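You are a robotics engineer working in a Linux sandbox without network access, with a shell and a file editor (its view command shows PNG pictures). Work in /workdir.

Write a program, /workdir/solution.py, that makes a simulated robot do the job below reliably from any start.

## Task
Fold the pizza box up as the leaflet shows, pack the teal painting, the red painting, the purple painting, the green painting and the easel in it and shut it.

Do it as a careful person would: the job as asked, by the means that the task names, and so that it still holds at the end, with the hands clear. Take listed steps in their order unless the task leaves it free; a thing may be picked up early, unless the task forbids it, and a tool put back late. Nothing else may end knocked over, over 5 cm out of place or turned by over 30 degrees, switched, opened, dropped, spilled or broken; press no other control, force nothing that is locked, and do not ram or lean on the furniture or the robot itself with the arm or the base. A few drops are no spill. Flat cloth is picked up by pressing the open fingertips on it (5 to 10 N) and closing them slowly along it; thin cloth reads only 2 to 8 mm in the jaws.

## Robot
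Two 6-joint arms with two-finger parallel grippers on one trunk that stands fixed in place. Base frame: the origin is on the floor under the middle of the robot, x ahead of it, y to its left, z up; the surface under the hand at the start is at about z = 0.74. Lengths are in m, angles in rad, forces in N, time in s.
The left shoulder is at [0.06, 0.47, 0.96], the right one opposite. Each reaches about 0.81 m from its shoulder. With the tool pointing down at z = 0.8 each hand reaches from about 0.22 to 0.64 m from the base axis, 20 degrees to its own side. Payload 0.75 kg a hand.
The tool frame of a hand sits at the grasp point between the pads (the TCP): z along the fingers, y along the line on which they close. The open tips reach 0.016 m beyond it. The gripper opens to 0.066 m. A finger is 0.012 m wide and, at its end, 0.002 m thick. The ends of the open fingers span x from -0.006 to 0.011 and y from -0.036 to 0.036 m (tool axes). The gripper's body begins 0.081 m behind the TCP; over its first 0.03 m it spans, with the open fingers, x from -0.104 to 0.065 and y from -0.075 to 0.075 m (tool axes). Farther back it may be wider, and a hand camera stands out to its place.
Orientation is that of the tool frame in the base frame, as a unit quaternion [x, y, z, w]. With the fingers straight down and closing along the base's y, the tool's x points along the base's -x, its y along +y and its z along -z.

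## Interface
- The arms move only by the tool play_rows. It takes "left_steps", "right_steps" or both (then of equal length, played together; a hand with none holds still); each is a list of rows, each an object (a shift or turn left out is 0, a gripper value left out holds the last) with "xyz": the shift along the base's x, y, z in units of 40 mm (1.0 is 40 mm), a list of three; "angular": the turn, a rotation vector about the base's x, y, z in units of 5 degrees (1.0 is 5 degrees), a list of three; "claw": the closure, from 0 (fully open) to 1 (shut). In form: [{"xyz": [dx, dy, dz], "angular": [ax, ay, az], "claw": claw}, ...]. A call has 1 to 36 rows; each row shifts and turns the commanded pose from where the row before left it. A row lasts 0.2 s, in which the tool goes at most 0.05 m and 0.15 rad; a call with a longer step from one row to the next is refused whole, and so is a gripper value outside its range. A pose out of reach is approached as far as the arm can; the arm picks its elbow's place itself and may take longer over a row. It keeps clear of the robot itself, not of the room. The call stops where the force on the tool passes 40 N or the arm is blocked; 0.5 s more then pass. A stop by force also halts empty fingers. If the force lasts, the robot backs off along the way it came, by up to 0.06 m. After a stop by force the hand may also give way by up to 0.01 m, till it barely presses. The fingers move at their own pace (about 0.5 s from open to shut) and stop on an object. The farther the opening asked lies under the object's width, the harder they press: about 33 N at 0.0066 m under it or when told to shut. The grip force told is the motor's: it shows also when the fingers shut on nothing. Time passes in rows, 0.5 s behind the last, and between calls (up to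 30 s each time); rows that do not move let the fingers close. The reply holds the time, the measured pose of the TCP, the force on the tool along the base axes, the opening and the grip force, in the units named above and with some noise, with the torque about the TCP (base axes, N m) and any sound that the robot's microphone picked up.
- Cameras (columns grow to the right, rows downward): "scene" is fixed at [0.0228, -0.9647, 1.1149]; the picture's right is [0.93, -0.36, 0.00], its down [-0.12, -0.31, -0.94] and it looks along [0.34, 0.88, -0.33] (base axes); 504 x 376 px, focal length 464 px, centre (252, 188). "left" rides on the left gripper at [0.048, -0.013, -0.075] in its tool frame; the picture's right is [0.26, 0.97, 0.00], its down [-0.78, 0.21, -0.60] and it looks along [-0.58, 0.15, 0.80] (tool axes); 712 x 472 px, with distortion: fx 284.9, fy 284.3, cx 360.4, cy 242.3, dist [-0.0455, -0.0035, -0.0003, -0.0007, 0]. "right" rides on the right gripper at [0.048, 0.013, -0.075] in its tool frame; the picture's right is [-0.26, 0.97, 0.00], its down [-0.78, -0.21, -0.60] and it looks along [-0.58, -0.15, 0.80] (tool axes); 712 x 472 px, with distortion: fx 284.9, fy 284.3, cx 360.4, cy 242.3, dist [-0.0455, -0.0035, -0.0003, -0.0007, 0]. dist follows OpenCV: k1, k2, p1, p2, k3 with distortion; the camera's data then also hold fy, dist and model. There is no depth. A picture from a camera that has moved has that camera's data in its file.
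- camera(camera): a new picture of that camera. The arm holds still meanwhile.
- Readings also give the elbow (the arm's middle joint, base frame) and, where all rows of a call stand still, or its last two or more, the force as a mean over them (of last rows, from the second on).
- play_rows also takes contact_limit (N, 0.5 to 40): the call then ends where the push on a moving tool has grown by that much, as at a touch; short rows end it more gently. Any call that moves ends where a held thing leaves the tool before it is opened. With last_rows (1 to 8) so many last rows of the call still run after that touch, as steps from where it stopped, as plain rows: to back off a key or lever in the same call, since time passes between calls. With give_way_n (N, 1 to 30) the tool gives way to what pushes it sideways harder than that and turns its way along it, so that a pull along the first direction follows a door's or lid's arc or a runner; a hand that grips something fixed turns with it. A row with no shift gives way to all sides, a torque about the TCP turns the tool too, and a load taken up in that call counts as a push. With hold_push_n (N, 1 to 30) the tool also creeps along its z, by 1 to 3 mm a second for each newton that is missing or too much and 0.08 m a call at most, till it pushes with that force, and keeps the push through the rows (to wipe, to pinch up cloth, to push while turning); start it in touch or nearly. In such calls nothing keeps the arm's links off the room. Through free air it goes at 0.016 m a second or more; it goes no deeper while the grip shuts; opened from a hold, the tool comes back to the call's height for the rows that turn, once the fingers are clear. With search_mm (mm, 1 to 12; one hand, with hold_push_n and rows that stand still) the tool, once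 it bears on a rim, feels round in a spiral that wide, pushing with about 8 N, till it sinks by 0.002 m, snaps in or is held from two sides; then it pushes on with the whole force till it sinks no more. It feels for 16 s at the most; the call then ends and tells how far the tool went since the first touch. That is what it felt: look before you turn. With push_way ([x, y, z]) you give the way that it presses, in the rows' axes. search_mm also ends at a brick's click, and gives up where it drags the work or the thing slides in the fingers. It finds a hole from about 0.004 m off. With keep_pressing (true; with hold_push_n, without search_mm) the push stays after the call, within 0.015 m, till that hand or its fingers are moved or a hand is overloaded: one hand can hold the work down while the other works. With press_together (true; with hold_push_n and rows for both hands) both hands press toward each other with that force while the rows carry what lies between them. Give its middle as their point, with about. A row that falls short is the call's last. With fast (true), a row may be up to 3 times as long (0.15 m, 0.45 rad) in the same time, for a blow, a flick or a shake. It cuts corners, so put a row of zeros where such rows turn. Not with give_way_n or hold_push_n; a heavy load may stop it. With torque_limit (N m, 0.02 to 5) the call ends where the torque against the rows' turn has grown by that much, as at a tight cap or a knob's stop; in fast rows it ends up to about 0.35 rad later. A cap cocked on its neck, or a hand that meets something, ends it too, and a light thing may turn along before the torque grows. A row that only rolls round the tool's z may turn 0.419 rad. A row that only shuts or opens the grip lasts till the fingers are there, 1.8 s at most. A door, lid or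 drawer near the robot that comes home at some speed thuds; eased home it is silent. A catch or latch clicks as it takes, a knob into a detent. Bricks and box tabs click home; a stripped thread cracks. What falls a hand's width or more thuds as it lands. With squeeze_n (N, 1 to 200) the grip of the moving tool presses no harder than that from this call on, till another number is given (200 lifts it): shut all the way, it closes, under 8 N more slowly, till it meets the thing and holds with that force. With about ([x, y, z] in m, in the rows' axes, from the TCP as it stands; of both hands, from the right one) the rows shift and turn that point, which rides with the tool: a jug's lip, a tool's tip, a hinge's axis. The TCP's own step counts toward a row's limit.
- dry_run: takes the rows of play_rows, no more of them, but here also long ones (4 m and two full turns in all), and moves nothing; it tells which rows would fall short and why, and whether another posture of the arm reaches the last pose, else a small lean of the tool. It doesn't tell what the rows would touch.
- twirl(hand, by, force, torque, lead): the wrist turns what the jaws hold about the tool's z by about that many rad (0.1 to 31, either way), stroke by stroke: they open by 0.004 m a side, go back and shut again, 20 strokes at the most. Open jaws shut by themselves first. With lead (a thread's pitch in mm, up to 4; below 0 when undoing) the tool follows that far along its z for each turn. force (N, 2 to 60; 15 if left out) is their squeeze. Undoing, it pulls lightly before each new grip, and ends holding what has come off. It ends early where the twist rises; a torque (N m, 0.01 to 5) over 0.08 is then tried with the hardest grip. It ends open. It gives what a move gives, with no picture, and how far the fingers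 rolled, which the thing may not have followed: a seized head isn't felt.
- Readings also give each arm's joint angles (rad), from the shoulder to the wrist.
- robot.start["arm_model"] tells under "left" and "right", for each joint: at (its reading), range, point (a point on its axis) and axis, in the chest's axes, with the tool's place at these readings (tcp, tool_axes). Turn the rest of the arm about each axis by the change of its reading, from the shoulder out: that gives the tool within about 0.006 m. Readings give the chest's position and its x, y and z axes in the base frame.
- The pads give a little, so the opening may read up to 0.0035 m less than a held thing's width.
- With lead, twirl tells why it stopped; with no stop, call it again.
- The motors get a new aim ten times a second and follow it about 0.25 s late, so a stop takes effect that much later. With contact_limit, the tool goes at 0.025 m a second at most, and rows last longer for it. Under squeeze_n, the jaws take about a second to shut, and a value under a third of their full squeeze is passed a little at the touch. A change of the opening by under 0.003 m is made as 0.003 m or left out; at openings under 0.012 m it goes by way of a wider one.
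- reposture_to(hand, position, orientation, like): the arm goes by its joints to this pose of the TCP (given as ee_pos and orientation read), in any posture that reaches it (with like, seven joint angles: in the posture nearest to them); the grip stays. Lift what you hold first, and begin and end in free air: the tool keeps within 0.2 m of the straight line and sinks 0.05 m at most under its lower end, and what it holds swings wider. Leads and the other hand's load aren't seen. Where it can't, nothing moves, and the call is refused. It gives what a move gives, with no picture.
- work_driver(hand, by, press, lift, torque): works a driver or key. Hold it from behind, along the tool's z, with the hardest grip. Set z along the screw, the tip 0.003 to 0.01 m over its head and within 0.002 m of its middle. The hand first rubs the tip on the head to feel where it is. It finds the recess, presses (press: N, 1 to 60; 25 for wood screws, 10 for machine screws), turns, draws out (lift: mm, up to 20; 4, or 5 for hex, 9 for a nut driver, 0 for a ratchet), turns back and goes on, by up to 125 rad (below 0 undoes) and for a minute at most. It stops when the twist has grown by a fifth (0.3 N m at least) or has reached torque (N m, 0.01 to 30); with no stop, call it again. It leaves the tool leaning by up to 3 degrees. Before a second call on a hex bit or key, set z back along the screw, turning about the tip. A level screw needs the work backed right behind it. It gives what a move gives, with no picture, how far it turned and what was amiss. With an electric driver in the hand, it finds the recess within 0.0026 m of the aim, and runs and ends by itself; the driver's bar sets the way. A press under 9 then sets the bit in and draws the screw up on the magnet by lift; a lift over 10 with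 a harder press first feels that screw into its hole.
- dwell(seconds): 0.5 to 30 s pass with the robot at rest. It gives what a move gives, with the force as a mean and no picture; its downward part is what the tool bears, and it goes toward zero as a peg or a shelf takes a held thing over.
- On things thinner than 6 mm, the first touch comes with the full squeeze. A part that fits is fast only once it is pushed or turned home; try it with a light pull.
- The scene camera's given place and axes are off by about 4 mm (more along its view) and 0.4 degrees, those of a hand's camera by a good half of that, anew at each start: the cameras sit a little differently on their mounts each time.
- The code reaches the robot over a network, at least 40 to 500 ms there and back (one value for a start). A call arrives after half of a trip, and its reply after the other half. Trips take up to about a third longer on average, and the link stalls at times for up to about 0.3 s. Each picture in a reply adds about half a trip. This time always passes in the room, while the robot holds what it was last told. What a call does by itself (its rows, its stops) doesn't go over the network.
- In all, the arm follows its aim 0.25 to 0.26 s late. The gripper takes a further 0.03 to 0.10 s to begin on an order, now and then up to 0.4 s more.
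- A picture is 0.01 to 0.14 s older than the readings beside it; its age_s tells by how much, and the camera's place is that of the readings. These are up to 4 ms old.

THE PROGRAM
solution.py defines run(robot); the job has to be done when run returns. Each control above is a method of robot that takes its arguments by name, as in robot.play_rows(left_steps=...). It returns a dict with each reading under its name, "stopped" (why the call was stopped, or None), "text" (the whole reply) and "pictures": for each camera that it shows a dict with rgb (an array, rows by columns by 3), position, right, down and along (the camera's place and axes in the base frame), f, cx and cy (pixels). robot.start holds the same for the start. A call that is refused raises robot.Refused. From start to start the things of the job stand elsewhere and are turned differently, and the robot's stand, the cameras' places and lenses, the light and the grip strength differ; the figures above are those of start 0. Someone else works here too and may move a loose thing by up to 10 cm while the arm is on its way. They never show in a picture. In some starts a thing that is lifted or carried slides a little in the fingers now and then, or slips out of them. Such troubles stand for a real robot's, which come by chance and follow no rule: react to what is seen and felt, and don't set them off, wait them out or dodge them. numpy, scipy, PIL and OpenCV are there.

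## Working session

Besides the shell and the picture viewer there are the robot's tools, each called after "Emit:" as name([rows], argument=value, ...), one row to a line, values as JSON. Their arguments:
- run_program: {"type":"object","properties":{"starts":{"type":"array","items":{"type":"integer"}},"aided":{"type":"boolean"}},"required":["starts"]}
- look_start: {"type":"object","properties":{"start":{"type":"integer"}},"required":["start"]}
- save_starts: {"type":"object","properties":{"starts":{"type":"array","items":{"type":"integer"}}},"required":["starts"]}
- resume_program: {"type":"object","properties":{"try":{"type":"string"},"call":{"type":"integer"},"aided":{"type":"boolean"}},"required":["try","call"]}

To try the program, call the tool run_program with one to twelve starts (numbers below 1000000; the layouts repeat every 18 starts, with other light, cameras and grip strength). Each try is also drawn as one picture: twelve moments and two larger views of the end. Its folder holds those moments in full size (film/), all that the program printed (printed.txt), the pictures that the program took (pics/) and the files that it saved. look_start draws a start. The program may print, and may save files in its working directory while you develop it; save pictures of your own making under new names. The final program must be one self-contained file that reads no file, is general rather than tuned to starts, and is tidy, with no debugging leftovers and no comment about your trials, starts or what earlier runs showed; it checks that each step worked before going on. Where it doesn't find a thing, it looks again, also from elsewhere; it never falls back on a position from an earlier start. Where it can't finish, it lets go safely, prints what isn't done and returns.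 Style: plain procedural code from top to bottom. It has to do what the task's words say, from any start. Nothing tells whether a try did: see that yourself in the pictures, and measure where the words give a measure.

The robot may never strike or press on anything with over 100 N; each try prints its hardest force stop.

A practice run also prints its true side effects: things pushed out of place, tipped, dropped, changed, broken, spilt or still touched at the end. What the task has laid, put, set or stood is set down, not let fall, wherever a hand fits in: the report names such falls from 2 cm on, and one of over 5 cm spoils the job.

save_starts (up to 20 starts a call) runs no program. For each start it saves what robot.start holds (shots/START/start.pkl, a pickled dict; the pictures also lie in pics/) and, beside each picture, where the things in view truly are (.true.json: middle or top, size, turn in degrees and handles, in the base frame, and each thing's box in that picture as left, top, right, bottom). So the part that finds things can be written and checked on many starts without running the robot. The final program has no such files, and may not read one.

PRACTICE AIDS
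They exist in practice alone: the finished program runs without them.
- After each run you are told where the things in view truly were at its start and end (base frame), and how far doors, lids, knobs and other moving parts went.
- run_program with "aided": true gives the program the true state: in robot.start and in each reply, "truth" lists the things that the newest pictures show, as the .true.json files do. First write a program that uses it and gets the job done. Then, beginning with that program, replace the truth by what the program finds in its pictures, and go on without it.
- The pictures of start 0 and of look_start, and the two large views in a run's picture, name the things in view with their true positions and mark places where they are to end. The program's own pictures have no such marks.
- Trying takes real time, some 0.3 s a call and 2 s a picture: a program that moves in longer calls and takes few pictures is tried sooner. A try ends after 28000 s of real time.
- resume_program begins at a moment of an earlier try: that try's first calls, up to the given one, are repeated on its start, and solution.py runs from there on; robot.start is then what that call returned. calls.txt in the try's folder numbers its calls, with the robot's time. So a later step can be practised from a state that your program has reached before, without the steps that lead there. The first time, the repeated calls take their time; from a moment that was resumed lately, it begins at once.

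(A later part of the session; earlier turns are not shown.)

```bash
cd /workdir; cat dev/x25.py dev/x27.py dev/x28.py | cut -c1-220; cut -c1-175 runs/056_start16/printed.txt | head -20;  cut -c1-175 runs/051_start16/printed.txt | head -30; cut -c1-175 runs/061_start16/printed.txt | head -60
```

```text
def experiment(job):
    DEV.max_stops=1
    job.place, job.folds = gauged(job)
    L, Rr = job.arms['left'], job.arms['right']
    tip=in_box(job,-50,85.5,53)
    def point(h,f=0): return leaning(L,tip+h*EZ,35,force=-f*EZ)
    print(ease_of(L,[point(0.03),point(0)],balls_of(Rr,true_joints(Rr))))
    move(job,'left',point(0.03)); move(job,'left',point(0.005),step=0.012); settle(job,'left',point(0.005)); say2(job,'above','left')
    for f in (4,8,12,16,20,24):
        move(job,'left',point(0,f),step=0.004,free=False); say2(job,'f%d'%f,'left')
    lift_off(job,'left',0.04); say2(job,'left off')
    pos,rot=true_pose(Rr)
    for o in (0.014,0.02,0.03,0.045):
        play(job,{'right':[pose(pos,rot,o)]*2},free=False); say2(job,'open')
    lift_off(job,'right',0.08); say2(job,'off')
    checkpoint(job,'hem')
def experiment(job):
    DEV.max_stops=3
    job.place, job.folds = gauged(job)
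    carry_box(job,'far side',-40,np.array([0.405,-0.245,0.05])); say2(job,'carried')
    for name,along in (('near wing',-225),('flap',0)):
        raise_flap(job,name,along,80)
        checkpoint(job,name.replace(' ','_'))
def on_lid(back, lid, reach, inside):
    return mm(-91.5, 1.5) + 0.0481 * ray(180 - back) + reach * ray(180 - back - lid) + inside * ray(90 - back - lid)
def lift_lid(job, X=0, end=80):
    R=box_frame(job.place)[0]; A=job.arms['right']
    def grip(a, hold, opening, reach=0.017):
        lid=min(a/3,10); back=a-lid
        p=on_lid(back,lid,0.174,0)+reach*ray(180-a-job.folds['flap'])
        rot=across(-R[:,1],EZ,job.folds['flap']-90+0.85*a,*hold)
        return by_finger(in_box(job,X,*(1000*p)),rot,0,opening)
    hold,room=best_hold(job,lambda h:[grip(0,h,0,0.08)]+[grip(a,h,0) for a in np.linspace(0,end,5)]); print(hold,room)
    swing(job,'right',grip(0,hold,0.04,0.08)); move(job,'right',grip(0,hold,0.04),step=0.012)
    play(job,{'right':[grip(0,hold,0)]*8},free=False,squeeze_n=25); say2(job,'pinch')
    for a,b in ((0,20),(20,40),(40,60),(60,end)):
        play(job,{'right':[grip(k,hold,0) for k in np.arange(a+2,b+1,2)]},free=False); say2(job,'%d'%b)
    play(job,{'right':[grip(k,hold,0) for k in np.arange(end,41,-3)]},free=False); say2(job,'back')
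    play(job,{'right':[grip(42,hold,0.04)]*3},free=False,squeeze_n=200); say2(job,'open')
    move(job,'right',grip(42,hold,0.04,0.08),step=0.012); say2(job,'off')
def experiment(job):
    DEV.max_stops=1
    job.place, job.folds = gauged(job)
    look(job,'scene')
    hold_down(job,'left',in_box(job,-30,5,3),15,30)
    lift_lid(job); checkpoint(job,'lifted')
0.5
413 above [-0 86 58.3][-0 86 58.3] op0 gf22 F[-5 -7 2] 406 -244 y-3 t0 | s89,89 fe90,90 be82,83 F90,77,102
414 f4 [-2 85 52.1][-2 85 52.1] op0 gf23 F[-1 -1 7] 406 -244 y-3 t0 | s89,89 fe90,90 be82,83 F90,78,102
  TXT 415 heard: click, click
415 f10 [-2 85 51.8][-2 85 51.8] op0 gf23 F[0 1 10] 406 -244 y-3 t0 | s89,89 fe90,90 be82,83 F90,80,99
416 f16 [-2 85 51.4][-2 85 51.4] op0 gf23 F[-1 -3 16] 406 -244 y-3 t0 | s89,89 fe90,91 be82,83 F90,81,98
417 f22 [-2 84 50.5][-2 84 50.5] op0 gf23 F[2 4 25] 406 -244 y-3 t0 | s89,89 fe90,91 be82,83 F90,86,93
418 f28 [-2 84 50.0][-2 84 50.0] op0 gf22 F[-1 -2 28] 406 -244 y-3 t0 | s89,89 fe90,91 be82,83 F91,89,90
419 f32 [-2 84 49.9][-2 84 49.9] op0 gf22 F[1 1 36] 406 -244 y-3 t0 | s89,89 fe90,91 be82,83 F91,89,90
420 dw [-1 84 50.1][-1 84 50.1] op0 gf23 F[1 1 39] 405 -244 y-3 t0 | s89,89 fe90,91 be82,83 F90,89,90
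time_s: 1290.6
left_ee_pos: [0.3263, 0.4243, 1.0184]
left_orientation: [-0.006, 1.0, 0.001, -0.012]
left_ft_force: [3.3, 0.1, -0.6]
left_mean force: [3.54, -0.97, 0.06]
left_torque: [0.01, -0.05, -0.02]
left_opening: 0.0
left_finger_force: 25.6
left_joint angles: [0.169, -0.265, 0.0, 1.993, 0.002, 1.44, 0.18]
left_elbow: [0.0391, 0.4739, 1.2651]
282 down [-50 1 2.2][-112 0 2.4] op62 gf2 F[3 1 15] 413 -243 y3 t0 | s82,77 fe-4,-0 be-4,-0
  STOP 283 stopped in row 25 (right hand): the held thing left the tool; the commanded pose is now th
284 hook 147 op 27.4 [-52 1 4.0][-73 1 22.7] op28 gf2 F[3 1 3] 413 -243 y3 t0 | s82,139 fe-4,-9 be-4,-0
286 up [-44 2 59.1][-107 2 75.6] op65 gf0 F[-0 1 -7] 413 -243 y3 t0 | s82,80 fe-4,-4 be-4,-0
290 hold tilt 35 [-49 168 7.0][-49 168 7.0] op0 gf26 F[2 -4 17] 413 -243 y3 t0 | s82,80 fe-4,-4 be-4,-0
293 pinch -1 0.27 [93 118 29.0][102 117 28.9] op9 gf0 F[-1 -2 2] 413 -242 y3 t0 | s83,80 fe4,-4 be-4,-0
295 turned [80 61 30.7][79 63 30.7] op2 gf33 F[-5 -3 0] 412 -243 y3 t0 | s90,80 fe145,-4 be-4,-0 F-2,1,1 L-1,0
297 off [66 80 85.4][69 104 85.3] op24 gf0 F[1 1 -6] 412 -243 y3 t0 | s82,80 fe83,-4 be-4,-0 F-1,1,1
301 pinch -1 0.50 [103 -118 30.6][95 -119 30.6] op8 gf0 F[-4 -0 3] 412 -242 y3 t0 | s84,80 fe83,-4 be4,-0 F-1,0,1
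303 turned [80 -65 31.0][81 -64 31.0] op2 gf33 F[-6 -4 3] 412 -242 y3 t0 | s90,80 fe83,-4 be144,-0
305 off [69 -104 86.7][66 -80 86.7] op24 gf0 F[2 1 -6] 412 -242 y3 t0 | s82,80 fe83,-4 be83,-0
309 pinch 1 0.40 [-102 -118 32.1][-94 -119 32.1] op8 gf0 F[-6 -2 2] 412 -242 y3 t0 | s82,82 fe83,-4 be83,-0
311 turned [-79 -65 32.5][-81 -64 32.5] op2 gf33 F[6 2 -5] 412 -242 y3 t0 | s82,90 fe83,-4 be83,-0
313 off [-67 -104 88.3][-64 -81 88.2] op24 gf0 F[2 -0 -6] 412 -242 y3 t0 | s82,81 fe83,-4 be83,-0
318 hold tilt 35 [52 167 7.4][52 167 7.4] op0 gf26 F[5 -8 15] 411 -240 y3 t0 | s82,81 fe83,-4 be83,84
FAILED the near front ear is out of reach
487 carried [77 -39 76.9][117 -39 76.2] op40 gf0 F[1 1 -7] 408 -242 y4 t0 | be82,83 w82,0,0
-- near wing (-1, 0) 0.14
502 roll 22 [-125 -224 21.4][-75 -225 2.1] op54 gf11 F[-14 0 30] 409 -241 y4 t0 | be82,83 w82,34,0
503 roll 31 [-119 -224 28.6][-75 -225 2.5] op52 gf10 F[-12 2 25] 409 -241 y4 t0 | be82,83 w82,47,0
-- near wing (-1, 0) 0.16
521 roll 21 [-121 -225 19.8][-73 -226 2.3] op51 gf9 F[-14 -0 31] 412 -241 y5 t0 | be82,83 w82,51,0
522 roll 32 [-112 -225 26.2][-72 -225 2.2] op47 gf7 F[-15 1 31] 412 -241 y5 t0 | be82,83 w82,68,0
-- near wing (-1, 0) 0.19
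532 lift 32 [-94 -225 21.1][-70 -224 2.2] op30 gf0 F[-17 2 30] 420 -237 y7 t0 | be82,83 w81,105,0
-- near wing (-1, 0) 0.21
542 hook 144 op 23.5 [-74 -225 17.5][-57 -225 2.2] op23 gf0 F[-6 0 27] 419 -237 y6 t0 | be82,83 w81,136,0
CHECKPOINT near_wing call 546 t 1587 420 -237 y6 t0 | be82,83 w81,77,0
-- flap (-1, 0) 0.5
561 roll 22 [0 -348 19.2][0 -305 2.2] op46 gf8 F[0 -6 16] 420 -237 y6 t0 | be82,83 w81,77,31
562 roll 31 [-0 -344 24.0][-0 -305 1.6] op45 gf7 F[-2 -5 24] 420 -236 y6 t0 | be82,83 w81,77,40
-- flap (-1, 0) 0.5
580 roll 21 [-2 -342 19.5][-2 -294 1.9] op51 gf8 F[1 -2 22] 419 -233 y6 t0 | be82,83 w81,77,53
581 roll 32 [-2 -335 25.3][-2 -294 1.7] op47 gf5 F[-1 -3 26] 419 -233 y6 t0 | be82,83 w81,77,68
-- flap (-1, 0) 0.5
593 lift 33 [-2 -315 22.3][-1 -290 2.5] op32 gf0 F[-3 -4 14] 419 -230 y5 t0 | be82,83 w81,77,105
-- flap (-1, 0) 0.5
605 hook 144 op 23.3 [-2 -294 16.7][-2 -278 2.1] op22 gf0 F[-3 -4 20] 419 -230 y5 t0 | be82,83 w81,77,141
CHECKPOINT flap call 609 t 1737 418 -230 y5 t0 | be82,83 w81,77,81
```

```bash
cd /workdir; ls; ls src dev tmp; wc -l src/*; cat mk.sh last.sh
```

```text
__pycache__
dev
last.sh
mk.sh
pics
runs
shots
solution.py
src
start0
tmp
dev:
boxm.py
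e1.py
e2.py
e3.py
kin.py
none.py
x1.py
x10.py
x11.py
x12.py
x13.py
x14.py
x15.py
x16.py
x17.py
x18.py
x19.py
x2.py
x20.py
x21.py
x22.py
x23.py
x24.py
x25.py
x26.py
x27.py
x28.py
x29.py
x3.py
x30.py
x31.py
x32.py
x33.py
x34.py
x35.py
x36.py
x4.py
x5.py
x6.py
x7.py
x8.py
x9.py

src:
a_core.py
b_box.py
b_track.py
c_survey.py
dev.py
e_fold.py
g_lid.py

tmp:
a.png
b.png
ba.pkl
ba.py
c.png
calib.pkl
calib.py
cam.py
ck51.pkl
e_fold_old.py
fr.py
kfit.py
lag.py
lag2.py
lag3.py
layouts.png
layouts.py
m_left_0.png
m_left_1.png
m_right_0.png
m_right_1.png
m_scene_0.png
m_scene_1.png
mont.py
off.py
port.py
rect.py
stiff.py
stiff2.py
stiff3.py
t1.py
t2.py
t3.py
t4.py
tr.py
  358 src/a_core.py
  249 src/b_box.py
   90 src/b_track.py
   63 src/c_survey.py
  145 src/dev.py
  348 src/e_fold.py
  143 src/g_lid.py
 1396 total
#!/bin/bash
# usage: mk.sh exp.py [checkpoint.pkl | runfolder call]
cd /workdir
{ cat src/[a-c]_*.py; cat src/[e-y]_*.py 2>/dev/null; cat src/dev.py
if [ -n "$3" ]; then python3 -c "
import pickle,base64
print('CK = %r' % base64.b64encode(pickle.load(open('runs/$2/cks.pkl','rb'))[$3]).decode())"
elif [ -n "$2" ]; then echo "CK = '$(base64 -w0 $2)'"; else echo "CK = None"; fi
cat $1; } > solution.py
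python3 -m py_compile solution.py
#!/bin/bash
d=$(ls -d /workdir/runs/* | tail -1); echo $d; head -${1:-14} $d/printed.txt | cut -c1-${2:-160}
```

```bash
cd /workdir; cat src/a_core.py
```

```text
"""Fold a pizza box from its flat blank, pack four paintings and an easel in it, and shut it."""
from types import SimpleNamespace

import cv2
import numpy as np
from scipy.ndimage import map_coordinates
from scipy.optimize import least_squares
from scipy.spatial.transform import Rotation

HANDS = ("left", "right")
JOINTS = [0, 1, 3, 4, 5, 6]     # the third of the seven listed joints is a dummy
TABLE = 0.74
TIP = 0.0152                    # the fingertips lie this far beyond the TCP
JAW = 0.066
EX, EY, EZ = np.eye(3)
DOWN = np.diag([-1.0, 1.0, -1.0])
BODY_X = 0.185                  # the hands have to stay ahead of the robot's body
HULL = np.array([[0, 78, -72], [0, -78, -72], [0, 78, -96], [0, -78, -96], [60, 0, -75], [-104, 0, -120], [0, 0, 15]]) / 1000
# Balls that cover a hand: middle in the tool frame, radius.
BALLS = np.array([[4, 0, 2, 14], [0, 0, -35, 32], [0, 55, -84, 30], [0, -55, -84, 30], [0, 0, -84, 32], [52, 0, -82, 28],
                  [-50, 0, -120, 32], [-82, 0, -120, 30], [0, 0, -130, 42], [0, 0, -190, 45]]) / 1000


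class Failed(Exception):
    """A step could not be done."""


# ---------------------------------------------------------------- rotations

def turn(axis, angle):
    """Rotation matrix about a unit axis (angle in rad)."""
    x, y, z = axis
    c, s = np.cos(angle), np.sin(angle)
    k = 1 - c
    return np.array([[c + x * x * k, x * y * k - z * s, x * z * k + y * s],
                     [y * x * k + z * s, c + y * y * k, y * z * k - x * s],
                     [z * x * k - y * s, z * y * k + x * s, c + z * z * k]])


def deg(axis, angle):
    return turn(axis, np.radians(angle))


def from_vec(vec):
    angle = np.linalg.norm(vec)
    return turn(np.asarray(vec) / angle, angle) if angle > 1e-12 else np.eye(3)


def to_vec(rot):
    vec = 0.5 * np.array([rot[2, 1] - rot[1, 2], rot[0, 2] - rot[2, 0], rot[1, 0] - rot[0, 1]])
    sine, cosine = np.linalg.norm(vec), 0.5 * (np.trace(rot) - 1)
    if cosine < -0.9:
        return Rotation.from_matrix(rot).as_rotvec()
    return vec * (np.arctan2(sine, cosine) / sine) if sine > 1e-12 else vec


def nearest_rotation(matrix):
    u, _, vt = np.linalg.svd(matrix)
    return u @ vt


def unit(vec):
    return np.asarray(vec, float) / np.linalg.norm(vec)


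def mm(*values):
    return np.array(values, float) / 1000


# ---------------------------------------------------------------- arm model

# The tool rests short of its command: per joint by friction (against the last motion) and by sag.
# Parameters: command offset (6), friction (6), sag per N m (4), friction per N m (2).
LAG_GUESS = 1e-3 * np.array([0, 0, 0, 0, 0, 0, 2.4, 4, 8.3, 2.2, 3.6, 2.6, -2.1, -2.4, -11, -6, 1.25, -0.55])
LAG_SPREAD = 1e-3 * np.array([4, 4, 4, 10, 10, 10, 1, 2.5, 2.5, 1, 1.5, 1, 0.4, 0.6, 3, 2, 0.3, 0.3])
# The readings are off by joint zeros (6) and flex per N m (2); the camera by its mount (3 + 3).
FLAW_GUESS = np.r_[np.zeros(6), -0.0008, -0.0014, np.zeros(6)]
FLAW_SPREAD = np.r_[0.01, 0.015, 0.015, 0.04, 0.04, 0.05, 0.0006, 0.001, [0.002] * 3, [0.004] * 3]
STIFFNESS = np.array([215, 215, 200, 45, 48, 35.0])     # N m / rad


def make_arm(start, hand):
    model = start["arm_model"][hand]
    chest, origin = np.array(start["chest axes"]).T, np.array(start["chest position"])
    axes = np.array(model["axis"])[JOINTS] @ chest.T
    arm = SimpleNamespace(
        hand=hand, at=np.array(model["at"])[JOINTS], limits=np.array(model["range"])[JOINTS],
        points=np.array(model["point"])[JOINTS] @ chest.T + origin,
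        axes=axes / np.linalg.norm(axes, axis=1)[:, None], tcp=chest @ model["tcp"] + origin,
        tool=nearest_rotation(chest @ np.array(model["tool_axes"]).T),
        flaw=FLAW_GUESS.copy(), lag=LAG_GUESS.copy(), lag_cov=np.diag(LAG_SPREAD ** 2), side=np.zeros(6),
        aim=None, anchor=None)
    read_arm(arm, start)
    arm.command = command_for(arm, arm.q)
    arm.claw = 1 - arm.opening / JAW
    return arm


def chain(arm, q):
    """TCP position and rotation, and each joint's point and axis, at these joint angles."""
    rot, shift, points, axes = np.eye(3), np.zeros(3), [], []
    for point, axis, angle in zip(arm.points, arm.axes, q - arm.at):
        points.append(rot @ point + shift)
        axes.append(rot @ axis)
        rot = rot @ turn(axis, angle)
        shift = points[-1] - rot @ point
    return rot @ arm.tcp + shift, rot @ arm.tool, np.array(points), np.array(axes)


def jacobian(pos, points, axes):
    return np.vstack([np.cross(axes, pos - points).T, axes.T])


def solve_joints(arm, pos, rot, q):
    """Joint angles near q for a pose, and what is left of the pose error."""
    for _ in range(50):
        p, r, points, axes = chain(arm, q)
        error = np.r_[pos - p, to_vec(rot @ r.T)]
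        if np.abs(error).max() < 2e-5:
            break
        jac = jacobian(p, points, axes)
        step = np.linalg.solve(jac.T @ jac + 1e-5 * np.eye(6), jac.T @ error)
        q = np.clip(q + step * min(1, 0.3 / np.abs(step).max()), *arm.limits.T)
    return q, np.abs(error).max()


def weight_torques(arm, q):
    pos, rot, points, axes = chain(arm, q)
    torques = np.zeros(6)
    for count, centre, mass in ((2, (points[1] + points[2]) / 2, 0.8), (3, (points[2] + points[4]) / 2, 0.9),
                                (6, pos - 0.13 * rot[:, 2], 1.0)):
        lever = centre - points[:count]
        torques[:count] += 9.81 * mass * (axes[:count, 1] * lever[:, 0] - axes[:count, 0] * lever[:, 1])
    return torques


def joint_error(flaw, torques):
    """True joint angles less the read ones."""
    return flaw[:6] + np.r_[0, flaw[6:8] * (torques[1:3] - [7.0, 4.0]), 0, 0, 0]


def read_arm(arm, reply):
    hand = arm.hand
    arm.read = np.array(reply[hand + "_ee_pos"]), Rotation.from_quat(reply[hand + "_orientation"]).as_matrix()
    arm.q = solve_joints(arm, *arm.read, np.array(reply[hand + "_joint angles"])[JOINTS])[0]
    arm.opening = reply[hand + "_opening"]
    arm.force = np.array(reply[hand + "_ft_force"])


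def true_joints(arm):
    return arm.q + joint_error(arm.flaw, weight_torques(arm, arm.q))


def true_pose(arm):
    return chain(arm, true_joints(arm))[:2]


def lag_terms(arm, q, side):
    """Matrix from the lag parameters to the command's lead over the pose (position, rotation)."""
    pos, rot, points, axes = chain(arm, q)
    jac, torques = jacobian(pos, points, axes), weight_torques(arm, q)
    offset = np.eye(6)
    offset[3:, 3:] = rot
    return pos, rot, jac, np.hstack([offset, jac * side, (jac * torques)[:, 1:5], (jac * side * np.abs(torques))[:, 1:3]])


def command_for(arm, q, wrench=np.zeros(6)):
    """The command for a pose. While the tool presses, friction is not allowed for, so that the force stays steady."""
    pos, rot, jac, terms = lag_terms(arm, q, arm.side * max(1 - np.linalg.norm(wrench[:3]) / 8, 0))
    lead = terms @ arm.lag + jac @ (jac.T @ wrench / STIFFNESS)
    return pos + lead[:3], from_vec(lead[3:]) @ rot


def friction_at(arm, tip, a, b):
    """The force that the joints' friction takes from a fingertip that stands still while the tool turns from a to b."""
    q = solve_joints(arm, a.pos, a.rot, posture_for(arm, a.pos, a.rot))[0]
    side = np.clip((solve_joints(arm, b.pos, b.rot, q)[0] - q) / 0.02, -1, 1)
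    lead = side * (arm.lag[6:12] + np.r_[0, arm.lag[16:] * np.abs(weight_torques(arm, q)[1:3]), 0, 0, 0])
    jac = jacobian(tip, *chain(arm, q)[2:])[:3]
    return np.linalg.solve(jac / STIFFNESS @ jac.T, jac @ lead)


def learn_lag(arm):
    """Kalman update of the lag model from a move that ended in free air."""
    pos, rot, _, terms = lag_terms(arm, arm.q, arm.side)
    lead = np.r_[arm.command[0] - pos, to_vec(arm.command[1] @ rot.T)]
    cov = arm.lag_cov + np.diag(np.r_[[0.0005] * 3, [0.001] * 3, np.zeros(12)] ** 2)
    spread = terms @ cov @ terms.T + np.diag(np.r_[[0.0006] * 3, [0.0025] * 3] ** 2)
    surprise = lead - terms @ arm.lag
    if surprise @ np.linalg.solve(spread, surprise) > 60:
        cov = cov + np.diag(np.r_[surprise[:3], [np.linalg.norm(surprise[3:])] * 3, np.zeros(12)] ** 2)
        spread = terms @ cov @ terms.T + np.diag(np.r_[[0.0006] * 3, [0.0025] * 3] ** 2)
    gain = cov @ terms.T @ np.linalg.inv(spread)
    arm.lag = arm.lag + gain @ surprise
    arm.lag_cov = cov - gain @ terms @ cov


# ---------------------------------------------------------------- motion

def take_reply(job, reply):
    job.reply = reply
    for arm in job.arms.values():
        read_arm(arm, reply)
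    return reply


def pose(pos, rot, opening=None, wrench=np.zeros(6)):
    """A point of a path: true TCP pose, jaw opening, and the force and torque that the tool is to exert."""
    return SimpleNamespace(pos=np.array(pos, float), rot=rot, opening=opening, wrench=wrench)


def commands_along(arm, path):
    """Commanded poses that make the true tool follow a path, with friction and sag allowed for."""
    q_true, anchor, commands = true_joints(arm), arm.anchor if arm.aim else arm.q, []
    for point in path:
        q_true, miss = solve_joints(arm, point.pos, point.rot, q_true)
        if miss > 0.003:
            raise Failed("the %s arm cannot reach %s" % (arm.hand, np.round(point.pos, 3)))
        q = q_true - joint_error(arm.flaw, weight_torques(arm, q_true))
        reverse = (q - anchor) * arm.side < -0.0015
        onward = ((q - anchor) * arm.side > 0) | ((arm.side == 0) & (np.abs(q - anchor) > 0.0015))
        arm.side = np.where(reverse | onward, np.sign(q - anchor), arm.side)
        anchor = np.where(reverse | onward, q, anchor)
        commands.append((*command_for(arm, q, point.wrench), point.opening))
    arm.aim, arm.anchor = path[-1], anchor
    return commands


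def play(job, paths, free=True, **options):
    """Plays one path per hand, a row per point. free: the tools end touching nothing stiff."""
    count = max(len(path) for path in paths.values())
    commands = {hand: commands_along(job.arms[hand], path + path[-1:] * (count - len(path)))
                for hand, path in paths.items()}
    rows = {hand: [] for hand in paths}
    for index in range(count):
        steps = {}
        for hand in paths:
            arm, (pos, rot, opening) = job.arms[hand], commands[hand][index]
            claw = arm.claw if opening is None else float(np.clip(1 - opening / JAW, 0, 1))
            steps[hand] = pos - arm.command[0], to_vec(rot @ arm.command[1].T), claw
            arm.command, arm.claw = (pos, rot), claw
        parts = 1 + int(max(max(np.linalg.norm(s) / 0.048, np.linalg.norm(t) / 0.145) for s, t, _ in steps.values()))
        for hand, (shift, spin, claw) in steps.items():
            rows[hand] += [{"xyz": (shift / 0.04 / parts).tolist(),
                            "angular": (np.degrees(spin) / 5 / parts).tolist(), "claw": claw}] * parts
    total = len(rows[next(iter(rows))])
    for first in range(0, total, 36):
        steps = {hand + "_steps": hand_rows[first:first + 36] for hand, hand_rows in rows.items()}
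        reply = take_reply(job, job.robot.play_rows(**steps, **options))
        if reply["stopped"]:
            for hand in paths:
                arm = job.arms[hand]
                arm.side, arm.aim = np.zeros(6), None
                arm.command, arm.claw = command_for(arm, arm.q), 1 - arm.opening / JAW
                arm.lag_cov[:6, :6] += np.diag(LAG_SPREAD[:6] ** 2)
            return False
    if free:
        for hand in paths:
            learn_lag(job.arms[hand])
            job.arms[hand].aim = None
    return True


def between(a, b, step, ease=False):
    """Points from a (left out) to b, at most step metres or 6 * step rad apart."""
    spin = to_vec(b.rot @ a.rot.T)
    size = max(np.linalg.norm(b.pos - a.pos) / step, np.linalg.norm(spin) / min(6 * step, 0.13),
               np.linalg.norm(b.wrench[:3] - a.wrench[:3]) / (1500 * step))
    jaws = a.opening is not None and b.opening is not None
    if jaws:
        size = max(size, abs(b.opening - a.opening) / (2 * step))
    shares = list(np.linspace(0, 1, int(size) + 2)[1:])
    if ease and size > 1:
        shares[-1:] = [1 - 0.4 * shares[0], 1 - 0.1 * shares[0], 1]
    return [pose(a.pos + t * (b.pos - a.pos), from_vec(t * spin) @ a.rot,
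                 a.opening + t * (b.opening - a.opening) if jaws else b.opening, a.wrench + t * (b.wrench - a.wrench))
            for t in shares]


def path_through(job, hand, points, step, start=None):
    last, path = start or job.arms[hand].aim or pose(*true_pose(job.arms[hand])), []
    for index, point in enumerate(points):
        path += between(last, point, step, ease=index == len(points) - 1 and step > 0.008)
        last = point
    return path


def move(job, hand, *points, step=0.025, free=True, start=None, **options):
    """Straight moves through the given points."""
    return play(job, {hand: path_through(job, hand, points, step, start)}, free, **options)


def settle(job, hand, point, tolerance=0.0008):
    """Corrects what is left of the position error in free air."""
    for _ in range(3):
        if np.linalg.norm(true_pose(job.arms[hand])[0] - point.pos) < tolerance:
            break
        play(job, {hand: [point] * 2})


def swing(job, hand, point, like=None):
    """A long move through free air, straight in the joints so that the wrist never flips."""
    arm = job.arms[hand]
    q0 = true_joints(arm)
    q1, miss = solve_joints(arm, point.pos, point.rot, posture_for(arm, point.pos, point.rot) if like is None else like)
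    if miss > 0.003:
        raise Failed("the %s arm cannot reach %s" % (hand, np.round(point.pos, 3)))
    count = 2 + int(max(np.abs(q1 - q0).max() / 0.11, np.linalg.norm(point.pos - chain(arm, q0)[0]) / 0.03))
    shares = list(np.linspace(0, 1, count + 1)[1:-1]) + [1 - 0.4 / count, 1 - 0.1 / count, 1]
    return play(job, {hand: [pose(*chain(arm, q0 + t * (q1 - q0))[:2], point.opening) for t in shares]})


def posture_for(arm, pos, rot):
    """A first guess of the joints for a pose: elbow up, wrist bent down."""
    wrist = pos - 0.2 * rot[:, 2] - arm.points[1]
    q = np.array([np.arctan2(wrist[1], wrist[0]) * arm.axes[0, 2], 0.4, 1.4, 0.0, 1.2, 0.0])
    reached = chain(arm, q)[1]
    lean = np.cross(reached[:, 2], rot[:, 2])
    spin = to_vec(rot @ (from_vec(lean) @ reached).T)
    q[5] = np.clip(spin @ rot[:, 2] * np.sign(chain(arm, q)[3][5] @ reached[:, 2]), -3, 3)
    return q


def reachable(arm, point, margin=0.05):
    """Joints for a pose if the arm gets there well inside its limits and off its singular postures."""
    q, miss = solve_joints(arm, point.pos, point.rot, posture_for(arm, point.pos, point.rot))
    inside = np.all(q > arm.limits[:, 0] + margin) and np.all(q < arm.limits[:, 1] - margin)
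    return q if miss < 0.001 and inside and q[2] > 0.5 and q[4] > 0.2 else None


def balls_of(arm, q):
    """Middles and radii of balls that cover a hand and its forearm."""
    pos, rot, points, _ = chain(arm, q)
    forearm = points[4] + np.linspace(0, 1, 6)[:, None] * (points[2] - points[4])
    return np.vstack([pos + BALLS[:, :3] @ rot.T, forearm]), np.r_[BALLS[:, 3], [0.045] * 6]


def balls_now(job, hand):
    return balls_of(job.arms[hand], true_joints(job.arms[hand]))


def gap_between(a, b):
    return (np.linalg.norm(a[0][:, None] - b[0][None], axis=2) - a[1][:, None] - b[1][None]).min()


def ease_of(arm, points, other=None):
    """The least room (rad) along a path to a joint limit, a singular posture, the robot's body or the other
    arm's balls; below 0: no way."""
    q, room = posture_for(arm, points[0].pos, points[0].rot), 0.5
    for point in points[:1] + [p for a, b in zip(points, points[1:]) for p in between(a, b, 0.03)]:
        q, miss = solve_joints(arm, point.pos, point.rot, q)
        if miss > 0.001:
            return -1 - miss
        gap = (point.pos + HULL @ point.rot.T)[:, 0].min() - BODY_X
        if other:
            gap = min(gap, gap_between(balls_of(arm, q), other) / 2)
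        room = min(room, (q - arm.limits[:, 0]).min(), (arm.limits[:, 1] - q).min(), q[2] - 0.4, abs(q[4]) - 0.15, 20 * gap)
    return room
```

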